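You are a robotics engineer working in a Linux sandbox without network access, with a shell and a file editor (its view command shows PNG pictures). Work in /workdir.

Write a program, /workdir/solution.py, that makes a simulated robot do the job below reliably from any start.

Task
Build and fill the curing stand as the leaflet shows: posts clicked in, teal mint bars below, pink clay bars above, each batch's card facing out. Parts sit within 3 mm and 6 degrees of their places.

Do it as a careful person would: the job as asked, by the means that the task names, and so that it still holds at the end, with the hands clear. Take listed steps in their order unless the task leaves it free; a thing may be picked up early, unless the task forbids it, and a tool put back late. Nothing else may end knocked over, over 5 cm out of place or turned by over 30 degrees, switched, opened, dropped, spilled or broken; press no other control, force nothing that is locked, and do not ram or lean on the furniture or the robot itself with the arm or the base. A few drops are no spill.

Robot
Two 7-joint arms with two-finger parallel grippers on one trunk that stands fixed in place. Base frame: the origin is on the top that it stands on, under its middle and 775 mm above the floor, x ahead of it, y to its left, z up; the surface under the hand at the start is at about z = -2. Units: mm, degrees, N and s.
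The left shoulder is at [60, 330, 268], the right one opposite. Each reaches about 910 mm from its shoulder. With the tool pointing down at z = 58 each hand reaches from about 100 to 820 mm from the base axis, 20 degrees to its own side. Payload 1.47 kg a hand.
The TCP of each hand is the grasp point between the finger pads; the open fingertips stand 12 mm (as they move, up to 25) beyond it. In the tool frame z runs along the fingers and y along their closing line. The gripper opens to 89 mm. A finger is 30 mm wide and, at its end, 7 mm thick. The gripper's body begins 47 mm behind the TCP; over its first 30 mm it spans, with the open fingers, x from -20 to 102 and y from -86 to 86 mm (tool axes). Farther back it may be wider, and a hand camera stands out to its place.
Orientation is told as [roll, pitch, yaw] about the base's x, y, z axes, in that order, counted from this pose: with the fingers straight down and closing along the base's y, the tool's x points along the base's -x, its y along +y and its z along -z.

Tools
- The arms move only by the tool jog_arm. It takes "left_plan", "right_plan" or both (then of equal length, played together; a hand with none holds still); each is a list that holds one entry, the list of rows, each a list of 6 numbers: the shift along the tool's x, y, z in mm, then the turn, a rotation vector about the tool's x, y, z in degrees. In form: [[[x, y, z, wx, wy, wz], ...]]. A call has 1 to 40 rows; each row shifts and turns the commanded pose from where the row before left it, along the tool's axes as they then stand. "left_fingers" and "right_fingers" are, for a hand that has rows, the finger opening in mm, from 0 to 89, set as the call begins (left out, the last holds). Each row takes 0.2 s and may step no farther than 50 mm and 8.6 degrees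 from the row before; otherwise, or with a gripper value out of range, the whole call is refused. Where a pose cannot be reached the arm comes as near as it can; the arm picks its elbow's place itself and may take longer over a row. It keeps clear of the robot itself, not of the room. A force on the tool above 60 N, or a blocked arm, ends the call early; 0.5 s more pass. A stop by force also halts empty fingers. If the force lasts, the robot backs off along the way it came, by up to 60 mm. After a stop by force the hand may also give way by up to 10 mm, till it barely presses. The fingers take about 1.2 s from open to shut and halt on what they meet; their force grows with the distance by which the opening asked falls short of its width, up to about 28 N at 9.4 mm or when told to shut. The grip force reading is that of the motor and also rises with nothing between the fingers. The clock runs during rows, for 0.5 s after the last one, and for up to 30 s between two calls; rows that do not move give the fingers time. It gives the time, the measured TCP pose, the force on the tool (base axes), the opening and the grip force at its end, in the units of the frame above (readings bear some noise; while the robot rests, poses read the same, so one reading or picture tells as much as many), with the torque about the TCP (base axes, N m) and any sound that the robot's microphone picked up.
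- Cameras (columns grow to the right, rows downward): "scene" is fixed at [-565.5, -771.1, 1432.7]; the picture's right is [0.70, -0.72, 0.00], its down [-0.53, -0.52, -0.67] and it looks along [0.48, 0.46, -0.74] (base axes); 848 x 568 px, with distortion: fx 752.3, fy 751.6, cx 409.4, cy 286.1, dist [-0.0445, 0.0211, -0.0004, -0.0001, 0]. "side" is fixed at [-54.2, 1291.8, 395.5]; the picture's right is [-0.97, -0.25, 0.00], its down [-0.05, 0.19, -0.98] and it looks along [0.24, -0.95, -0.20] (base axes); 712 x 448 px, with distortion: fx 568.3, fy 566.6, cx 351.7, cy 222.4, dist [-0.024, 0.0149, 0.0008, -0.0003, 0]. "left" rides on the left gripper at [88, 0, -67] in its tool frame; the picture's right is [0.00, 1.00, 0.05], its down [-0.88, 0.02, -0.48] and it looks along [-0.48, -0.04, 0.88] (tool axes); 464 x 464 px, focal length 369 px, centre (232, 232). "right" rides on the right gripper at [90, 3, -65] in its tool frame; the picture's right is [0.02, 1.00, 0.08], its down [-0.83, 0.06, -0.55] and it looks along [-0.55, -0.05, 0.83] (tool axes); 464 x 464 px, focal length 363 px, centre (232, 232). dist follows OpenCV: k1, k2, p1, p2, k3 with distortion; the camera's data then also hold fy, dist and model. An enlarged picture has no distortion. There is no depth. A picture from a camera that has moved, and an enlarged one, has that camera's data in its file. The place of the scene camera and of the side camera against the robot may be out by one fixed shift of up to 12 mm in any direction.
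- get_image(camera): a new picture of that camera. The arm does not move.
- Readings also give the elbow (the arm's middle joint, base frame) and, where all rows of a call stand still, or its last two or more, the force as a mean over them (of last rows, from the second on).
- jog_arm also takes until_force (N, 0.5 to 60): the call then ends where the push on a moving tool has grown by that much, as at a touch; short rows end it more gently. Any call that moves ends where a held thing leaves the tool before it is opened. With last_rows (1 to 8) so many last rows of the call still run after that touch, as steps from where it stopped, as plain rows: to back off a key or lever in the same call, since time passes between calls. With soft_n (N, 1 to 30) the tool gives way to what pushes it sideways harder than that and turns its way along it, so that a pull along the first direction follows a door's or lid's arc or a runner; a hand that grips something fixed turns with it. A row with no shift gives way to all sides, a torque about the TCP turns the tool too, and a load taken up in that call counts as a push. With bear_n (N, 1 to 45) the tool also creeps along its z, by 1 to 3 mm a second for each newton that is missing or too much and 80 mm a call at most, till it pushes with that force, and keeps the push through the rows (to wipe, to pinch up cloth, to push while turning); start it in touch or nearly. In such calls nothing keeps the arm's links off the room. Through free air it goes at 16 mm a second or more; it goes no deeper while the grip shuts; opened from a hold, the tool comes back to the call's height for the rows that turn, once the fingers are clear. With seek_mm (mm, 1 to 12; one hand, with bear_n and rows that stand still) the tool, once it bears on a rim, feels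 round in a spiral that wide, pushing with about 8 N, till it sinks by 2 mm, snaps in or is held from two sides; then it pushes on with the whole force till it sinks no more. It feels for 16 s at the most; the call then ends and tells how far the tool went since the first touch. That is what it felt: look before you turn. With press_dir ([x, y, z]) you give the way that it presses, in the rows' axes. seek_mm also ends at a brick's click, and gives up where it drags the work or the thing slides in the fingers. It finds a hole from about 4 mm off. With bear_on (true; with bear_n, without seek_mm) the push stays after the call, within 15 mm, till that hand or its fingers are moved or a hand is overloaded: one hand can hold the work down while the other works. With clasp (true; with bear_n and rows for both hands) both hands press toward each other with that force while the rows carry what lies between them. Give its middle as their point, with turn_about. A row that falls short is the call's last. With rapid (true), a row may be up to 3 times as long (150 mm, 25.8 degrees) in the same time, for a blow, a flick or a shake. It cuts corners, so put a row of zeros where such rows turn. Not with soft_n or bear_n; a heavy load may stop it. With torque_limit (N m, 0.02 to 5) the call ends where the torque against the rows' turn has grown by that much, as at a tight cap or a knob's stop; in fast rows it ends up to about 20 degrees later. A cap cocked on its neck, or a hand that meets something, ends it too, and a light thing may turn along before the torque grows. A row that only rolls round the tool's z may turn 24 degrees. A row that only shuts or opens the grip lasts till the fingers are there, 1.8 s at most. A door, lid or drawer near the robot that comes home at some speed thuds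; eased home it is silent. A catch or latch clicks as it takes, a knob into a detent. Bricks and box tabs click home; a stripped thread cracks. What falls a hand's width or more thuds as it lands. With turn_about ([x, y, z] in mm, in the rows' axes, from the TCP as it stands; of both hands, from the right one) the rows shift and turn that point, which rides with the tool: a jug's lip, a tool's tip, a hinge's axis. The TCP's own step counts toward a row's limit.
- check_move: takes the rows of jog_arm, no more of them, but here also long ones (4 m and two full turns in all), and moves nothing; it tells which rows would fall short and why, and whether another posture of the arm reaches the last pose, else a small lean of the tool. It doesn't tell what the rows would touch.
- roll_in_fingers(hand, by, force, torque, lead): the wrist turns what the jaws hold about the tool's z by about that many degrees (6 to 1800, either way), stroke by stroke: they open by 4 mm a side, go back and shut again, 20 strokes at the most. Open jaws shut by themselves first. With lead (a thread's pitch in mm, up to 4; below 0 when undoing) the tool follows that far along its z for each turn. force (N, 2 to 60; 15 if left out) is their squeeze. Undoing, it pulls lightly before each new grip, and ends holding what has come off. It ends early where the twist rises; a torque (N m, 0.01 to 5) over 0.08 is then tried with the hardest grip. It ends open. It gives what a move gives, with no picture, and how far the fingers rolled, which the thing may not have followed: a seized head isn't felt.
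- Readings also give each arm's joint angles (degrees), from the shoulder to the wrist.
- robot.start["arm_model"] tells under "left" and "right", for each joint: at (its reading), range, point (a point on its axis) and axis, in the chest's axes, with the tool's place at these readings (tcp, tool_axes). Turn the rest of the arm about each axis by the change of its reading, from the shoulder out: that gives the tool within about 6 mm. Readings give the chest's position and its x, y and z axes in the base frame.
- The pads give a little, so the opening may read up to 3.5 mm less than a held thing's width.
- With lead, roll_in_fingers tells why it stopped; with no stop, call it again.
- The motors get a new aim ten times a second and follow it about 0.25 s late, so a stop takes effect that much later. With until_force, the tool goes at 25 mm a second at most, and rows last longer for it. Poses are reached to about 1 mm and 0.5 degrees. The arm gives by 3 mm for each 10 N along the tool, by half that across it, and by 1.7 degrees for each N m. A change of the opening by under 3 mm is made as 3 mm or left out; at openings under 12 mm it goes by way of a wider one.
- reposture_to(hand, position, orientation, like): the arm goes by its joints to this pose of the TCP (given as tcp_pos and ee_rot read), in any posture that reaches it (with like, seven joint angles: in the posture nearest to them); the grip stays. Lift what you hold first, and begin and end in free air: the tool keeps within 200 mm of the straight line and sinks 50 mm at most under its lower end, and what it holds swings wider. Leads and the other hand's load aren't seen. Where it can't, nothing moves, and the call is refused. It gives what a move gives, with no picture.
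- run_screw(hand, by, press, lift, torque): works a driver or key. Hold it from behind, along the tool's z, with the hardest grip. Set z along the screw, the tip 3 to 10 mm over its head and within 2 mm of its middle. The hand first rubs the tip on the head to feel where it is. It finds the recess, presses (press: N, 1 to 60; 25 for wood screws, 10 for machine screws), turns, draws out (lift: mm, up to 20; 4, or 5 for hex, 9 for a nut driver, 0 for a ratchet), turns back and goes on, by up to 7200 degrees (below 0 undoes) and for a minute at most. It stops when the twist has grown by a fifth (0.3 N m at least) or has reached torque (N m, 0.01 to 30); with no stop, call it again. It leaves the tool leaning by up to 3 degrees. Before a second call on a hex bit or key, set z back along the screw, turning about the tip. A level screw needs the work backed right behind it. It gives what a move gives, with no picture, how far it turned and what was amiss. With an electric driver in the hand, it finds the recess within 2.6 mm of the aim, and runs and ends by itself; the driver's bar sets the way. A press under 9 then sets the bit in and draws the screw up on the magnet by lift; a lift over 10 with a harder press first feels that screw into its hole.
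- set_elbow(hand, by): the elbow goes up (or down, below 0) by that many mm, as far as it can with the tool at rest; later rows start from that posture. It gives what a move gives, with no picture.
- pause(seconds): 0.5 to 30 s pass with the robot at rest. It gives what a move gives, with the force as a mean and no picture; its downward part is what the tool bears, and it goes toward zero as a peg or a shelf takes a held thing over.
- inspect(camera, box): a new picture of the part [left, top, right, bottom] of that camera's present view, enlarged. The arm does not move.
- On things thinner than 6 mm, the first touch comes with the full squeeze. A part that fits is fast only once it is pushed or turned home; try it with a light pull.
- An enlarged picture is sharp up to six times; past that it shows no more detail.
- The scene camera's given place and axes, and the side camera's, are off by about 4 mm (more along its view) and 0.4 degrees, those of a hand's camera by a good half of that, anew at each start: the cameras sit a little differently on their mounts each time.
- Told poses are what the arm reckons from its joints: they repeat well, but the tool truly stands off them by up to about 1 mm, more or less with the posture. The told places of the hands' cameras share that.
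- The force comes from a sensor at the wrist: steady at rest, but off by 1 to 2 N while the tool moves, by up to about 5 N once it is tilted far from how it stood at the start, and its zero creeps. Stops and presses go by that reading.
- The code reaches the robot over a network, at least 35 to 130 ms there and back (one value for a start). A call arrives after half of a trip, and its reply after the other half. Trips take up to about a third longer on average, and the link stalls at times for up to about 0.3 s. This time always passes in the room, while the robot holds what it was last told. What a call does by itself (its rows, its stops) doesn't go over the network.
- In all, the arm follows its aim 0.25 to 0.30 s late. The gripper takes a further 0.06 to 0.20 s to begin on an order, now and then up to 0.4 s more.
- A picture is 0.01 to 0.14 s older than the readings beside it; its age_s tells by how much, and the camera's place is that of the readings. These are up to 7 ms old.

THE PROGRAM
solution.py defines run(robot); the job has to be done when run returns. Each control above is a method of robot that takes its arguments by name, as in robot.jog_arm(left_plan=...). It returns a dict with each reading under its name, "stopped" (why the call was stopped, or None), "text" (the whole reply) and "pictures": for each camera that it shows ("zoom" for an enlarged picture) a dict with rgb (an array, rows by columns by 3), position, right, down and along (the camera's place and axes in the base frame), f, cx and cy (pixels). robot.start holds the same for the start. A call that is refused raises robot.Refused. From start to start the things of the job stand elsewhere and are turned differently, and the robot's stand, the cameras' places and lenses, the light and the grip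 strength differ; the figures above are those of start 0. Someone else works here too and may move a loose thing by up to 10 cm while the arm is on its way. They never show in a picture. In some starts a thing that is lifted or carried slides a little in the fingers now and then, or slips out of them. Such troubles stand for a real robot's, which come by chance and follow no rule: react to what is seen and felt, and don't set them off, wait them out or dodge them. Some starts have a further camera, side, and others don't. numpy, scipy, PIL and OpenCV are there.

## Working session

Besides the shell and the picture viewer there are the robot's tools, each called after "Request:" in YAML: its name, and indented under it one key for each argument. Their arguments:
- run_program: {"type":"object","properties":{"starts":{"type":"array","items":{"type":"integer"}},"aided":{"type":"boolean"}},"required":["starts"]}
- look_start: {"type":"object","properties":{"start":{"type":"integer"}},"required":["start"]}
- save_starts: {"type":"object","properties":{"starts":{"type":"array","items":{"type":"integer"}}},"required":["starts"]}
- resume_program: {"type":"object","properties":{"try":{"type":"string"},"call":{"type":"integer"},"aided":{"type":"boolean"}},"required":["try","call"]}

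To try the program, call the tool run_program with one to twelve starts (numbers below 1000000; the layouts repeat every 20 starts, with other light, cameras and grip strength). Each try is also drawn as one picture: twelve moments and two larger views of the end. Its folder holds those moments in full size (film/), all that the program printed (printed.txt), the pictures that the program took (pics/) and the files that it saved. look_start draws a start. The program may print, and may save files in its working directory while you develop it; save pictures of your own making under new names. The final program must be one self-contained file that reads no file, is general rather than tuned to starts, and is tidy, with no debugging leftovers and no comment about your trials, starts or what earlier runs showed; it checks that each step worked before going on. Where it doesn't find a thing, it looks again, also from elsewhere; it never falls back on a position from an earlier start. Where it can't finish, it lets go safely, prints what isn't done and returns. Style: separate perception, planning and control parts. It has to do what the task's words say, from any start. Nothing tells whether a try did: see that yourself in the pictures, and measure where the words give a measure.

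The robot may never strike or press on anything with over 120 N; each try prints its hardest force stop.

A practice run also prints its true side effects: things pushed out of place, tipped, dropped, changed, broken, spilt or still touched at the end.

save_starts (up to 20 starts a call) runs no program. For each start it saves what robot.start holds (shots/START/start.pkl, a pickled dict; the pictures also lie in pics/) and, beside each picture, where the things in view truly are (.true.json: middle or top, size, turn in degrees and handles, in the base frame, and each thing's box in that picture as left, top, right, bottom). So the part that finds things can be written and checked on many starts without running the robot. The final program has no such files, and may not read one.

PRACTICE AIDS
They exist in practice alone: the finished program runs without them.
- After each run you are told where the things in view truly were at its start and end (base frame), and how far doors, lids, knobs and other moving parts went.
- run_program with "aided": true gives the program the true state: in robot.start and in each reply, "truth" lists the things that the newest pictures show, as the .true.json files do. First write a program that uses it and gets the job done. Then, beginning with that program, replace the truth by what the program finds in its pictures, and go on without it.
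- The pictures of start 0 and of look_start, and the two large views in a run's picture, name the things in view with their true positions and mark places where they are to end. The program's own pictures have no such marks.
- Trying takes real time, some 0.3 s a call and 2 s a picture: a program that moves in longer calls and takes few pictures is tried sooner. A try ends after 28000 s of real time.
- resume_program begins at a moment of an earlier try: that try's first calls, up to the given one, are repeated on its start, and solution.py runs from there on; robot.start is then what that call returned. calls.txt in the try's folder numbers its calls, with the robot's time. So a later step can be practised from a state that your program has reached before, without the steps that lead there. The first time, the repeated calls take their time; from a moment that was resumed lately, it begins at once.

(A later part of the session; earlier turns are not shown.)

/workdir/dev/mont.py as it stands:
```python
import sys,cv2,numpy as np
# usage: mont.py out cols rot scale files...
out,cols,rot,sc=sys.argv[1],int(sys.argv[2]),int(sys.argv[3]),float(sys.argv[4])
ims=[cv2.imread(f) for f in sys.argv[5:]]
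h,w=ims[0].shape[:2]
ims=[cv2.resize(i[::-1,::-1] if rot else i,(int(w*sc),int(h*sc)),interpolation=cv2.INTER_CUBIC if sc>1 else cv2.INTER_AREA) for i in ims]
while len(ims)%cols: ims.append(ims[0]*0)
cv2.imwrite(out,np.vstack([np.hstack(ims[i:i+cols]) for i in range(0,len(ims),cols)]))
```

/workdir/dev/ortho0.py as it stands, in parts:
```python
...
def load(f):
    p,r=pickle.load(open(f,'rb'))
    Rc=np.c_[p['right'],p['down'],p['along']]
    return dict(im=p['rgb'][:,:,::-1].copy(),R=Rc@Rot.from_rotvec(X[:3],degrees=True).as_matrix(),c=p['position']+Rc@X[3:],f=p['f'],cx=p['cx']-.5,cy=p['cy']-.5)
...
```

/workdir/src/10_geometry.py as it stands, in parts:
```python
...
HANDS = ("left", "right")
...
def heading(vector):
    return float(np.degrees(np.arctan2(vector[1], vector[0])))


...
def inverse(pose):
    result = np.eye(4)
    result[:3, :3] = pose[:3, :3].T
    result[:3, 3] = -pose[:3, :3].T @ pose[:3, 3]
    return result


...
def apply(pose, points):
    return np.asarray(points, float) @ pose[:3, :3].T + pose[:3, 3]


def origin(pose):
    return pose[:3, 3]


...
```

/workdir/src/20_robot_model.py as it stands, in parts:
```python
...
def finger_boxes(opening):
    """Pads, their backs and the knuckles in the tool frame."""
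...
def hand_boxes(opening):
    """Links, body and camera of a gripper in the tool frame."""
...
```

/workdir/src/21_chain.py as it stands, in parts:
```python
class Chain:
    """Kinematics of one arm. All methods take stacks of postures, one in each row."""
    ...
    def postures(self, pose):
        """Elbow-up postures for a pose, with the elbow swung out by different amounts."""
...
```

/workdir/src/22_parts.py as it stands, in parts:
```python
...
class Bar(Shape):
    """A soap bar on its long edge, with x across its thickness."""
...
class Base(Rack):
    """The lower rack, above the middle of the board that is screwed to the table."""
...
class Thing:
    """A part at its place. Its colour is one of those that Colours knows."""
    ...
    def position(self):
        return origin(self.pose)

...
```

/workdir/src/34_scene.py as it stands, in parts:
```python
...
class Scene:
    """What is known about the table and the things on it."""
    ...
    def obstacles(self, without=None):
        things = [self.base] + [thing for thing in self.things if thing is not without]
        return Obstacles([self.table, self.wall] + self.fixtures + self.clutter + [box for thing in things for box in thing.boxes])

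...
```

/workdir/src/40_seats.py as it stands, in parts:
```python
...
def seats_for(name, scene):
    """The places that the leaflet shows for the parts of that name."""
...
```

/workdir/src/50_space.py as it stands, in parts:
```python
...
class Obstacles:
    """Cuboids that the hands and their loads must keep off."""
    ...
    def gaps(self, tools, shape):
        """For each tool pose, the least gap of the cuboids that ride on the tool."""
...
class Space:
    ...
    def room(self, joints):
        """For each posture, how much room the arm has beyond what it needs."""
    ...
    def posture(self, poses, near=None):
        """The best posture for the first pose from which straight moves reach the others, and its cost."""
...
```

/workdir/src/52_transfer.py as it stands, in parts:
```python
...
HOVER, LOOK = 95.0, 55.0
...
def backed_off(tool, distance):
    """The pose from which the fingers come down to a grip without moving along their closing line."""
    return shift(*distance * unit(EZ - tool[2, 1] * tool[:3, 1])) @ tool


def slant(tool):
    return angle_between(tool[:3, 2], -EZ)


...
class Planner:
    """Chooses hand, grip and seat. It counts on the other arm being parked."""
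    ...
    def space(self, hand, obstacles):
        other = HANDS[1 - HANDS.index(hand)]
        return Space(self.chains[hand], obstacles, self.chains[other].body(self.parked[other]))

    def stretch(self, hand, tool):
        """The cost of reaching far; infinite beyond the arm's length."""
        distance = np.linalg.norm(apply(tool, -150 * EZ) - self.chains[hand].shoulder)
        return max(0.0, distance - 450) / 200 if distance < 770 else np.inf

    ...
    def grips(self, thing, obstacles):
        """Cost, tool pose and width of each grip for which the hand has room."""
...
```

```bash
cd /workdir; cut -c1-130 runs/013_start1/printed.txt | sed 's/  */ /g' | head -150
```

```text
 searched 19 None False missing {}
 searched 19 None True missing {}
SCENE [1.027, 1.027, 1.075] [445.1 25.4 6.7] [array([ 2.3, -2.1, 6. , -0.1, -0. , -0. ]), array([-0.2, -0.2, -0.3, 0.2, -0.3,
TAKE mint bar right [ 400. -287. 21.] w26 slant 0 cost 0.5 call 94 t 103.9 real 91
 fit1 take mint bar 1 0.96 [ 0. -0.1 -0.2 0. 0. -0.1] err [-0.7 -0.6 0.1] tilt 0
 fit2 put mint bar 1 0.90 [ 0.1 -0.4 -1.1 -1.2 -0.4 -0. ] err [-0.5 -0.3 -1.2] tilt 0
 rack [-0.1 0.1 -0. -0. -0. -0. ] 0.93
 touch touch_down rest [0.2 0. 4.3] F [-0.8 -0.5 0.6] w 25.6
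 seat True [ 0.2 -0.1 0.7 -0. -0.3 0. ] F [-0.8 -0.5 0.6]
 fit3 leave mint bar 1 0.96 [-0.6 0.4 0.3 0. -0. 0. ] err [-0.6 0.1 0.5] tilt 0
TAKE mint bar left [329. 152. 21.] w26 slant 0 cost 0.6 call 113 t 149.2 real 120
 fit4 take mint bar 1 0.95 [ 0.4 -0.1 0.9 -0.1 0. -0.2] err [-0.5 -0.3 0.7] tilt 0
 fit5 put mint bar 1 0.91 [ 0.1 0.2 -3.3 1.4 -0.1 -0.1] err [-0. 0.5 1.3] tilt 0
 fit6 put mint bar 1 0.90 [-0. -0.3 -2.8 -0.3 0.3 -0. ] err [ 0.1 -0.5 0.4] tilt 1
 rack [-0.1 -0.5 0.1 -0. -0. -0. ] 0.93
 touch touch_down rest [0.3 0.2 5.8] F [ 0.4 -0.2 0.8] w 25.6
 seat True [ 0.2 -0.2 -0.9 -0.1 0. 0. ] F [ 0.4 -0.2 0.8]
 fit7 leave mint bar 1 0.88 [ 0.1 -1.2 0. 0.1 -0. -0.1] err [0. 0.2 0.2] tilt 0
TAKE mint bar left [368. 450. 21.] w72 slant 0 cost 0.0 call 137 t 194.9 real 158
 fit8 take mint bar 1 0.87 [-0.2 -0.3 0.2 -0. -0.1 -0.3] err [-0.9 0.1 0.6] tilt 0
 fit9 take mint card 1 0.89 [ 0. 0.3 0.9 -0.1 0. 0.4] err [-0.2 -0.3 0.1] tilt 0
 fit10 put mint bar 1 0.78 [ 1.2 0. -4. -0. -1.2 0. ] err [0.4 0.5 1.6] tilt 0
 fit11 put mint bar 1 0.83 [-0.5 -0.1 -0.4 0. -0.1 -0. ] err [ 0.5 -0.7 1.1] tilt 1
 rack [-0.1 -0. 0. -0. 0. -0. ] 0.94
 touch touch_down rest [0. 0. 5.7] F [ 0.3 0.7 -0.3] w 71.6
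 seat True [ 0. 0. -0.7 -0. 0.2 -0. ] F [ 0.3 0.7 -0.3]
 fit12 leave mint bar 1 0.87 [-0.9 0. -0.5 -0.1 0.1 0.3] err [ 0.5 -0.8 -0.3] tilt 0
TAKE mint bar left [217. 403. 21.] w26 slant 10 cost 7.9 call 160 t 229.2 real 186
 fit13 take mint bar 1 0.93 [-0.3 -0.7 0.6 0.1 0. -0.3] err [ 0.9 -0.4 0.6] tilt 0
 fit14 put mint bar 1 0.91 [-0.1 0. 0.1 -0.9 0.1 -0. ] err [-0.4 0.3 0.4] tilt 0
 rack [-0.5 0.5 0.1 0. -0. 0. ] 0.86
 touch touch_down rest [-0.2 0.3 6. ] F [-0.1 -0.1 0.4] w 25.6
 seat True [ 0. 0.3 -1. -0.1 0.4 -0.2] F [-0.1 -0.1 0.4]
 fit15 leave mint bar 1 0.93 [-0.7 -0.5 0.7 0.1 -0. 0.2] err [-1.2 -0.4 0.8] tilt 0
TAKE mint bar left [185. 247. 21.] w72 slant 20 cost 9.9 call 178 t 259.1 real 208
 fit16 take mint bar 1 0.78 [-0.3 -0.2 0.3 -0. 0.1 -0.2] err [-0.3 0.2 0.5] tilt 0
 fit17 put mint bar 1 0.68 [ 0.1 -0.1 -3. -0. -0.1 -0. ] err [ 0.6 -0. 0.6] tilt 1
 fit18 put mint bar 1 0.70 [ 0.2 0. -0.1 -0. 0.1 0. ] err [0.6 0.1 0.3] tilt 1
 rack [-0.3 0. 0. -0. 0. 0. ] 0.90
 touch touch_down rest [ 0.1 -0.3 5.5] F [-0.4 0.7 0.4] w 71.6
 seat True [ 0.1 -0.1 -0.6 0.2 -0.1 0.1] F [-0.4 0.7 0.4]
 fit19 leave mint bar 1 0.70 [ 0.6 0.4 0. -0. 0. 0.4] err [-0.8 0.3 0.2] tilt 0
TAKE mint bar right [ 212. -384. 21.] w72 slant 20 cost 9.7 call 200 t 293.1 real 236
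 fit20 take mint bar 1 0.88 [-0.3 -0.3 -0.2 0. -0. 0.5] err [-0.6 0.2 0.3] tilt 0
 fit21 take clay bar 1 0.92 [-0.5 0.3 -0.4 -0. 0. -0.1] err [-0.1 -0.5 0.5] tilt 0
 fit22 put mint bar 1 0.80 [-0.1 -0.1 0.2 -0.1 1.4 0.1] err [0.5 0.1 0.6] tilt 0
 rack [-0.1 0.1 -0.1 0. -0. -0.1] 0.85
 touch touch_down rest [0.1 0.2 5.5] F [-1.1 0.2 0.9] w 71.6
 seat True [ 0. 0.1 -0.5 -0.1 0.2 -0.1] F [-1.1 0.2 0.9]
 fit23 leave mint bar 1 0.73 [ 0.5 0.1 -0.7 -0. -0.1 -0.2] err [ 0. -0.6 -0.5] tilt 0
TAKE mint card left [470. 444. -4.] w2 slant 0 cost 3.9 call 219 t 325.9 real 261
 fit24 take mint card 1 0.90 [-0.4 0.2 0.5 -0. 0. -0.1] err [-0. 0.1 0.6] tilt 0
 fit25 put mint card 1 0.73 [-0.7 0.1 -0.1 0.1 0.3 -0. ] err [0.1 0.6 0.5] tilt 0
 rack [-0.1 0.4 0. 0. 0. -0. ] 0.91
 touch seat_card rest [-0.5 0. 4.6] F [-0.2 0.5 0.9] w 2.2
 seat True [ 0. -0.1 -0.6 0. 0. 0.1] F [-0.2 0.5 0.9]
 fit26 leave mint card 1 0.85 [ 0.8 -1.5 0.5 0.1 -0. -0.6] err [-0.8 -0.5 0. ] tilt 3
TAKE post left [507. 281. 103.] w16 slant 0 cost 0.0 call 247 t 370.1 real 311
 fit27 take post 1 0.78 [-0. 0.1 -0.2 -0. 0. 1. ] err [ 2.7 71.5 -0.4] tilt 0
 fit28 take post 1 0.76 [ 0.1 1.6 -1.2 0.2 -0. 7.5] err [ 0.8 1.4 -1.5] tilt 0
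 fit29 put post 1 0.82 [-0.4 -0.2 1.1 -0.6 -0.1 0. ] err [-1.4 -0.3 -0.1] tilt 0
 rack [-0.1 -0.8 0. -0. -0. -0.2] 0.77
 touch touch_down rest [-0.2 -0.2 6. ] F [-0.5 -0.1 0.8] w 16.6
 seat True [-0.2 0.2 -1. -0.1 0.2 -0. ] F [-0.5 -0.1 0.8]
 fit30 leave post 1 0.76 [-0.2 0.5 0.9 -0.1 0.1 2.6] err [ 0.1 -0.1 -0.4] tilt 0
 !! jog_arm 268 stopped in row 16 (left hand): the force on the tool changed by as much as was asked; the commanded pose now lie
 touch press_home rest [ 3.4 -1.3 19.3] F [-0.7 -0.1 1.3] w 0.0
TAKE post left [510. 353. 103.] w16 slant 0 cost 0.0 call 270 t 411.3 real 343
 fit31 take post 1 0.83 [-0.5 0.2 -0.4 0. 0. 0.6] err [ 28.2 174.8 -11.8] tilt 0
 fit32 put post 1 0.74 [-0.3 0.1 0.2 -0.2 -0.3 0. ] err [-60.9 2.3 55. ] tilt 0
 rack [-0.2 0.5 0. 0. 0. 0. ] 0.72
 touch touch_down rest [ 0.4 -0.1 5.6] F [-0.6 -0.3 0.9] w 15.8
 seat True [-0.4 -0.1 -0.6 0.1 -0. -0.1] F [-0.6 -0.3 0.9]
 fit33 leave post 1 0.65 [-0.3 0.2 0.7 0. -0.1 -1.3] err [-60.7 2.3 0.3] tilt 0
 !! jog_arm 291 stopped in row 15 (left hand): the force on the tool changed by as much as was asked; the commanded pose now lie
 touch press_home rest [ 1.4 -1.1 19.7] F [-0.7 -0.5 2.4] w 0.0
TAKE post right [ 486. -305. 104.] w16 slant 0 cost 0.6 call 293 t 447.4 real 371
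 fit34 take post 1 0.79 [-0.4 0.7 0.6 0.1 0.2 7.7] err [ 7.1 -411. -9.8] tilt 0
 fit35 take post 1 0.80 [-0. -0. -0.4 -0.1 -0. -2.7] err [ 4.8 -483.5 -11.2] tilt 0
 fit36 put post 1 0.83 [-0.2 -0.1 0.1 0.2 -0.2 -0. ] err [ -10.7 -308.2 54.6] tilt 0
 rack [-0.1 0.1 0. -0. -0. -0. ] 0.91
 touch touch_down rest [ 0.2 -0.1 6.2] F [-0.8 -0.3 0.7] w 16.6
 seat True [-0. 0.2 -1.2 -0.3 -0.1 -0.2] F [-0.8 -0.3 0.7]
 fit37 leave post 1 0.73 [ 0.2 -0.7 0.2 0. 0. -12.5] err [ -11. -308.3 -0.2] tilt 0
 !! jog_arm 317 stopped in row 15 (right hand): the force on the tool changed by as much as was asked; the commanded pose now li
 touch press_home rest [ 3. 0.8 20.1] F [-1.2 -0.5 1.9] w 0.0
TAKE post right [ 488. -233. 105.] w16 slant 0 cost 0.0 call 319 t 489.1 real 408
 fit38 take post 1 0.80 [-0.3 -0.2 -0.3 0. -0. -2.1] err [ 6.8 -411.2 -10.1] tilt 0
 fit39 put post 1 0.70 [ 0.6 -0.6 1.2 0.6 0.4 -0. ] err [ -71.9 -306. 55.4] tilt 0
 rack [ 0.2 0.3 -0. 0. -0. -0. ] 0.81
 touch touch_down rest [0.7 0.3 8.8] F [-0.6 -0.7 1. ] w 15.8
 seat True [-0.7 0.4 -3.8 -0.1 -0.1 -0.1] F [-0.6 -0.7 1. ]
 fit40 leave post 1 0.63 [ 0.6 -0.6 0.3 -0. 0. 1.8] err [ -71.5 -305.6 -0.1] tilt 0
 !! jog_arm 340 stopped in row 14 (right hand): the force on the tool changed by as much as was asked; the commanded pose now li
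 touch press_home rest [ 3.4 1.5 19.9] F [-1. -0.8 1.7] w 0.0
TAKE upper shelf right [130. 0. -9.] w25 slant 0 cost 1.7 call 342 t 524.1 real 441
 fit41 take upper shelf 1 0.90 [ 0.1 0.5 0.7 -0. 0. -0. ] err [-0.2 -0.1 0.1] tilt 0
 fit42 put upper shelf 1 0.82 [-0.5 -0. -0.1 0.1 0.2 0.1] err [-0.2 -0.1 0.4] tilt 0
 rack [-0.1 0.2 -0. 0. 0. -0.1] 0.90
 touch touch_down rest [ 0.4 -0.1 5.1] F [-0.6 -0.4 -0.9] w 24.5
 seat True [-0.1 0.4 -0.1 -0.1 0.1 -0.1] F [-0.6 -0.4 -0.9]
 fit43 leave upper shelf 1 0.82 [ 0.1 0.1 0. 0. -0. -0.1] err [-0. -0.4 -0.5] tilt 0
TAKE clay bar right [ 571. -246. 21.] w72 slant 0 cost 0.6 call 360 t 553.3 real 467
 fit44 take clay bar 1 0.96 [ 0.5 -0.2 -0.3 0. -0.1 0.3] err [-0.2 -0.1 0.1] tilt 0
 fit45 put clay bar 1 0.91 [ 0.1 -0. 0.2 0.1 1.5 0.2] err [-0.4 -0.6 0.1] tilt 0
 rack [-0.2 0.2 -0. -0. -0. -0.1] 0.63
 touch touch_down rest [ 0.4 -0.3 5.4] F [-0.2 -0.9 0.9] w 71.6
 seat True [-0.3 0.4 -0.4 -0.2 0.1 -0.1] F [-0.2 -0.9 0.9]
 fit46 leave clay bar 1 0.89 [ 0.3 -0.3 -0.1 -0. -0.1 0.3] err [-0.5 0.1 -0.3] tilt 0
TAKE clay bar left [286. -50. 21.] w26 slant 0 cost 0.6 call 378 t 585.6 real 495
 fit47 take clay bar 1 0.87 [-0. 0.3 0.6 -0. 0.1 0. ] err [-0.6 -0.2 0.8] tilt 0
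 fit48 take clay bar 1 0.90 [ 0.1 -0. 0.4 -0.1 -0.1 0.1] err [-0.6 0.1 0.8] tilt 0
 fit49 put clay bar 1 0.88 [ 0. 0.1 -0.9 -1.4 0.1 0.1] err [-0.1 -0.7 -0. ] tilt 0
 rack [ 0.2 -0.1 0.1 0. -0. -0. ] 0.84
 touch touch_down rest [ 0.6 -0.3 4.8] F [-0.1 0.4 0.6] w 25.6
 seat True [0.6 0.3 0.2 0.2 0. 0. ] F [-0.1 0.4 0.6]
 fit50 leave clay bar 1 0.90 [ 0.5 -0.2 0.2 0. -0. -0.2] err [ 0.2 -0.3 -0.1] tilt 0
TAKE clay bar left [520. 540. 21.] w72 slant 0 cost 0.4 call 399 t 620.5 real 522
 fit51 take clay bar 1 0.95 [ 0.1 -0.1 0.4 0. 0.2 -0.3] err [-0.3 0.4 0.5] tilt 0
 fit52 put clay bar 1 0.78 [ 0.1 -0.1 0.1 0. 0.5 -0.1] err [-0.2 0.6 0.8] tilt 0
 rack [-0.3 0.3 -0. 0. -0. -0.1] 0.61
 touch touch_down rest [ 0.2 -0.1 5.3] F [-0.2 0. 1.2] w 71.6
 seat True [ 0. -0.2 -0.3 0.1 -0.2 0.1] F [-0.2 0. 1.2]
 fit53 leave clay bar 1 0.79 [-0.4 0.4 0.1 -0. 0.1 -0.4] err [ 0.2 -0.5 -0.2] tilt 0
TAKE clay bar left [403. 261. 21.] w72 slant 10 cost 1.6 call 418 t 651.0 real 545
 fit54 take clay bar 1 0.96 [ 0.1 -0.4 0. 0. 0.2 0.3] err [-0.2 0.5 0.2] tilt 0
 fit55 put clay bar 1 0.86 [-0. -0.1 0.4 0.1 -0.9 -0. ] err [0.2 0.2 0.6] tilt 0
 rack [ 0.1 0.6 -0. 0. -0. 0. ] 0.63
 touch touch_down rest [ 0.4 -0.1 5.5] F [-0.1 0.1 0.9] w 72.0
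 seat True [-0.2 0.4 -0.4 -0. 0.2 0.1] F [-0.1 0.1 0.9]
 fit56 leave clay bar 1 0.89 [-0.7 -0.8 -0.3 -0. 0.1 -0.4] err [-0.2 0.1 -0.6] tilt 0
TAKE clay bar right [319. 33. 22.] w72 slant 10 cost 2.2 call 438 t 681.7 real 568
 fit57 take clay bar 1 0.94 [-0.1 -0.5 -0.3 -0. 0. 0.1] err [-0.4 0.2 0.5] tilt 0
 fit58 put clay bar 1 0.82 [-0.7 0.1 -0.1 0.2 -1.5 -0.2] err [ 0.6 0. -0. ] tilt 0
 rack [ 0.2 0.5 -0. 0. 0. -0.1] 0.74
 touch touch_down rest [ 0.6 -0. 5.1] F [-0.9 -0.3 0.9] w 72.0
 seat True [-0. -0.6 -0.1 0. 0.2 -0.1] F [-0.9 -0.3 0.9]
 fit59 leave clay bar 1 0.69 [ 0.3 1.2 -0.1 0. -0. 0.3] err [ 0.5 -0.6 -0.4] tilt 0
TAKE clay bar right [ 305. -375. 21.] w72 slant 10 cost 1.7 call 460 t 720.2 real 597
 fit60 take clay bar 1 0.86 [ 0.1 -0.5 0.1 0. -0. -0.2] err [ 0.1 -0.1 0.6] tilt 0
 fit61 put clay bar 1 0.83 [ 0.3 -0.1 -0.5 0. 1.6 0.1] err [-0.1 0.4 -0.3] tilt 0
 rack [ 0.3 0.4 -0. -0. -0. 0. ] 0.75
 touch touch_down rest [-0.1 -0.4 5.1] F [-0.7 -0.3 0.8] w 71.6
 seat True [ 0.4 0.1 -0.2 0.1 0.1 0.1] F [-0.7 -0.3 0.8]
 fit62 leave clay bar 1 0.71 [-0.1 -0.6 -0.5 -0. -0. -0.2] err [ 0.2 0.5 -0.7] tilt 0
TAKE clay card right [ 439. -394. -4.] w2 slant 0 cost 3.3 call 479 t 750.1 real 621
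 fit63 take clay card 1 0.91 [0.1 0.1 0.1 0.1 0. 0.2] err [-0.8 -0.6 -0.5] tilt 0
 fit64 put clay card 1 0.80 [-0.3 0.1 0.1 0. 0.2 0.3] err [ 0.1 0.1 -0.2] tilt 0
 rack [-0.1 0.4 -0. 0. 0. -0.1] 0.79
 touch seat_card rest [ 0.2 -0.6 3.6] F [-0.4 -0.7 1.3] w 2.2
```

View /workdir/runs/013_start1/film.png

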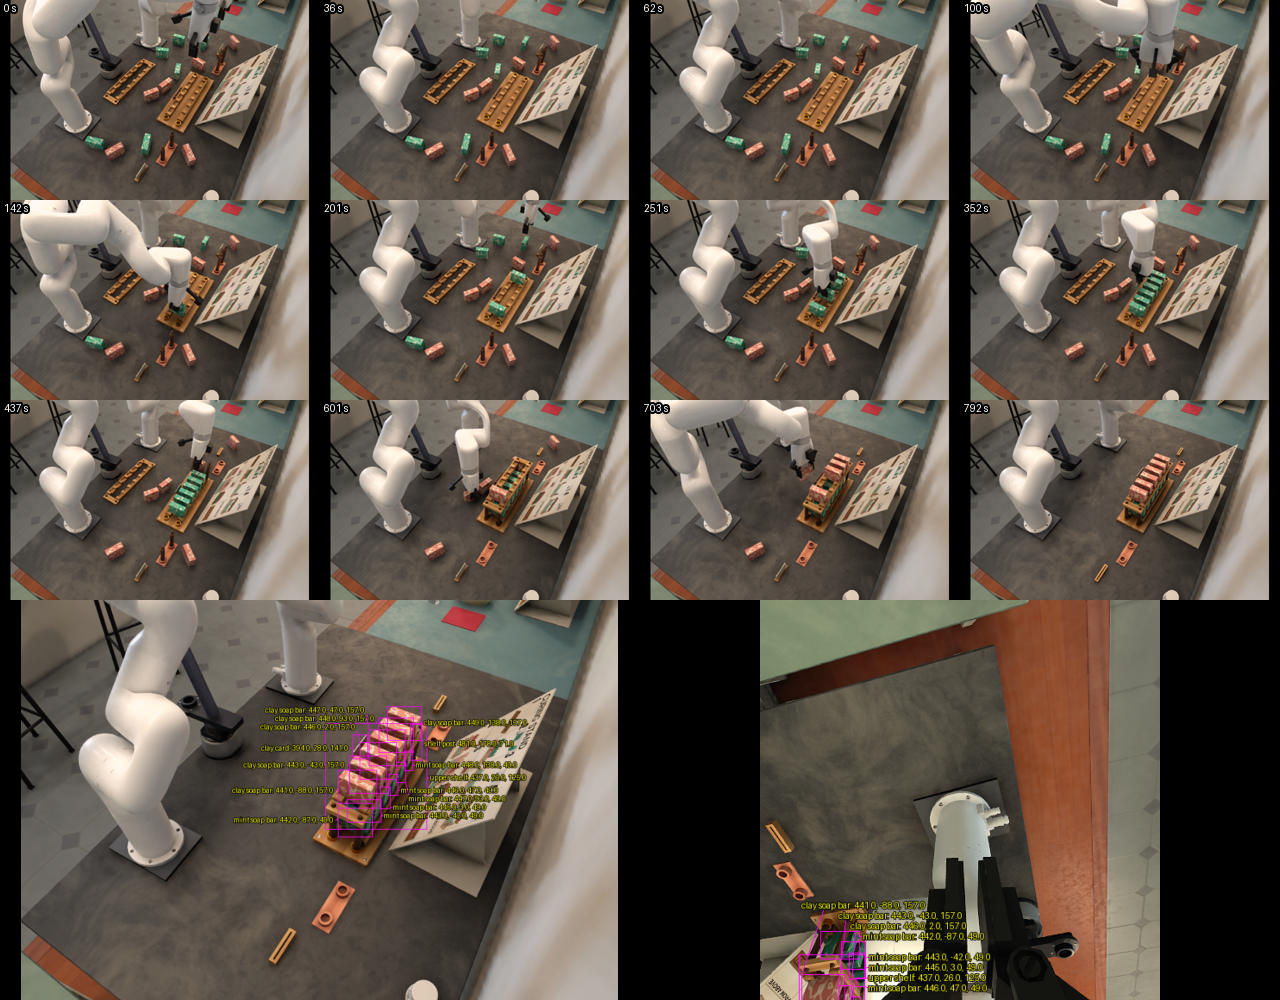

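```bash
cd /workdir && grep -E '!!|END|Look|built' runs/013_start1/printed.txt | cut -c1-330; sed -n 262,272p runs/013_start1/calls.txt | cut -c1-260; du -sh runs/013_start1; df -h /workdir | tail -1; ls v | head -40 | tr '\n' ' '; ls runs | head -30 | tr '\n' ' '
```

```text
   !! jog_arm 268 stopped in row 16 (left hand): the force on the tool changed by as much as was asked; the commanded pose now lies on the row's line, as far along as the tool got ['heard: snap']
   !! jog_arm 291 stopped in row 15 (left hand): the force on the tool changed by as much as was asked; the commanded pose now lies on the row's line, as far along as the tool got ['heard: snap']
   !! jog_arm 317 stopped in row 15 (right hand): the force on the tool changed by as much as was asked; the commanded pose now lies on the row's line, as far along as the tool got ['heard: snap']
   !! jog_arm 340 stopped in row 14 (right hand): the force on the tool changed by as much as was asked; the commanded pose now lies on the row's line, as far along as the tool got ['heard: snap']
The stand is built and filled.
END t 791.7 real 670 cpu 29
262 400.2 s jog_arm
263 401.7 s jog_arm
264 403.1 s jog_arm
265 403.2 s get_image
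266 404.8 s jog_arm
267 405.8 s jog_arm
268 409.6 s jog_arm
269 410.4 s jog_arm
270 411.3 s jog_arm
271 412.6 s reposture_to
272 414.1 s reposture_to
88M	runs/013_start1
/dev/vda        252G  2.8G   79G   4% /
a.png b.png m0.png m1.png 002_start0 003_start0 005_start0 006_start0 007_start16 007_start9 008_start0 008_start1 008_start10 008_start2 008_start3 008_start4 008_start5 008_start6 008_start7 008_start8 009_start11 009_start12 009_start13 009_start14 009_start15 009_start16 009_start17 009_start18 009_start19 009_start34 010_start0 011_start0 012_start0 013_start1 
```

```bash
cd /workdir && cat > dev/t_why.py <<'EOF'
exec(open('/workdir/dev/lib.py').read())
st=pickle.load(open('/workdir/shots/0/start.pkl','rb')); chains={h:Chain(st['arm_model'][h],np.array(st['chest position'])) for h in HANDS}
for s,p in ((13,(200,272,0)),(16,(834,-255,25))):
    pose,scale,_=pickle.load(open('/workdir/dev/cal.pkl','rb'))[s]; S=Scene(Thing('base',Base(scale),'wood',pose))
    S.table,S.wall,S.fixtures,S.clutter,S.things=pickle.load(open('/workdir/dev/scene%d.pkl'%s,'rb'))
    P=Planner(S,chains); t=min(S.things,key=lambda t:np.linalg.norm(t.position-p)); ob=S.obstacles(t)
    print(t.name,heading(t.pose[:3,0]),apply(inverse(S.ground),t.position),[(o.name,o.position.round()) for o in S.things if 0<np.linalg.norm(o.position-t.position)<160])
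    G=sorted(P.grips(t,ob),key=lambda g:g[0]); print(len(G))
    for c,tool,w in G[:12]:
        print(round(c,1),round(w),round(slant(tool)),round(heading(tool[:3,0])),[(round(P.stretch(h,tool),1),len(chains[h].postures(tool)),len(chains[h].postures(backed_off(tool,HOVER))),round(P.space(h,ob).posture([backed_off(tool,HOVER),tool])[1],1)) for h in HANDS])
EOF
python3 dev/t_why.py | sed 's/np.float64//g'
```

```text
mint card -46.41454371462849 [-385.92   10.42    4.55] [('post', array([298., 227., 112.]))]
16
0.0 2 0 134 [(0.0, 0, 4, inf), ((0.9), 9, 9, inf)]
0.7 2 10 134 [(0.0, 0, 0, inf), ((0.9), 9, 9, inf)]
1.0 2 10 134 [(0.0, 2, 6, inf), ((0.8), 9, 9, inf)]
1.3 2 20 134 [(0.0, 0, 0, inf), ((1.0), 9, 9, inf)]
1.5 2 0 -46 [(0.0, 0, 5, inf), ((0.9), 9, 9, inf)]
1.8 2 10 -46 [(0.0, 0, 0, inf), ((0.9), 9, 9, inf)]
2.0 2 30 134 [(0.0, 0, 0, inf), ((1.1), 9, 9, inf)]
2.0 2 30 -46 [(0.0, 0, 0, inf), ((1.1), 9, 9, inf)]
2.1 2 20 -46 [(0.0, 0, 0, inf), ((1.0), 9, 9, inf)]
2.2 2 10 -46 [(0.0, 2, 7, inf), ((0.8), 9, 9, (3.9))]
2.7 2 20 134 [(0.0, 7, 5, (4.8)), ((0.7), 9, 9, inf)]
2.8 2 42 -46 [(0.0, 0, 0, inf), ((1.2), 0, 0, inf)]
mint bar 143.73144275258795 [377.75 118.65  29.52] [('post', array([ 757., -263.,  105.])), ('post', array([ 716., -234.,  103.])), ('clay card', array([ 786., -362.,   -0.]))]
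125
0.7 72 10 -36 [(inf, 0, 0, inf), (inf, 0, 0, inf)]
0.7 26 10 53 [(inf, 0, 0, inf), (inf, 0, 0, inf)]
0.9 26 2 54 [(inf, 0, 0, inf), (inf, 0, 0, inf)]
0.9 26 10 -127 [(inf, 0, 0, inf), (inf, 0, 0, inf)]
1.0 72 10 144 [(inf, 0, 0, inf), (inf, 0, 0, inf)]
1.1 72 1 -36 [(inf, 0, 0, inf), (inf, 0, 0, inf)]
1.2 72 1 -36 [(inf, 0, 0, inf), (inf, 0, 0, inf)]
1.2 72 1 144 [(inf, 0, 0, inf), (inf, 0, 0, inf)]
1.3 72 1 144 [(inf, 0, 0, inf), (inf, 0, 0, inf)]
1.3 72 20 -36 [(inf, 0, 0, inf), (inf, 0, 0, inf)]
1.3 26 20 -127 [(inf, 0, 0, inf), (inf, 0, 0, inf)]
1.4 26 20 53 [(inf, 0, 0, inf), (inf, 0, 0, inf)]
```

```bash
cd /workdir && python3 - <<'EOF'
p='dev/t_why.py'; s=open(p).read()
s=s[:s.index("    for c,tool,w in G[:12]")]+'''    for c,tool,w in G:
      for h in HANDS:
        q=chains[h].postures(tool)
        if s==16 and len(q): print(round(c,1),round(w),round(slant(tool)),round(heading(tool[:3,2])),h,round(P.stretch(h,tool),1),q[0].round(),P.space(h,ob).room(q).round(),len(chains[h].postures(backed_off(tool,HOVER))))
        if s==13 and P.space(h,ob).posture([backed_off(tool,HOVER),tool])[0] is not None:
            T=seats_for(t.name,S)[0].pose@inverse(t.pose)@tool; ob2=Obstacles([b for x in seats_for('mint bar',S) for b in Thing('',Bar(scale),'',x.pose).boxes])
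            print(h,round(slant(tool)),origin(T).round(),P.stretch(h,T),P.space(h,ob).posture([backed_off(T,HOVER),T])[1],[ob2.gaps(T,[b])[0].round(1) for b in finger_boxes(6)+hand_boxes(6)])
'''
open(p,'w').write(s)
EOF
python3 dev/t_why.py | sed 's/np.float64//g'; python3 dev/mont.py v/a.png 2 0 1 $(ls shots/16/pics/*scene.png shots/13/pics/*scene.png)
```

```text
mint card -46.41454371462849 [-385.92   10.42    4.55] [('post', array([298., 227., 112.]))]
16
right 10 [425. -53.  73.] 0.06930432479031538 0.015923444056379726 [(17.5), (22.5), (19.0), (5.0), (-1.0), (-1.9), (23.1), (30.0), (30.0), (20.0), (30.0), (29.5), (11.2)]
left 20 [427. -56.  72.] 0.6822005808182781 1.875 [(5.0), (-1.0), (-5.5), (17.5), (22.5), (19.0), (17.1), (30.0), (30.0), (30.0), (30.0), (7.6), (29.5)]
left 20 [427. -56.  72.] 0.6822005808182781 2.0886240344035973e-05 [(17.5), (22.5), (19.0), (5.0), (-1.0), (-5.5), (14.4), (30.0), (30.0), (1.6), (30.0), (29.5), (7.6)]
right 20 [427. -56.  72.] 0.10137012115905521 0.024137812973419846 [(17.5), (22.5), (19.0), (5.0), (-1.0), (-5.5), (14.4), (30.0), (30.0), (1.6), (30.0), (29.5), (7.6)]
mint bar 143.73144275258795 [377.75 118.65  29.52] [('post', array([ 757., -263.,  105.])), ('post', array([ 716., -234.,  103.])), ('clay card', array([ 786., -362.,   -0.]))]
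125
```

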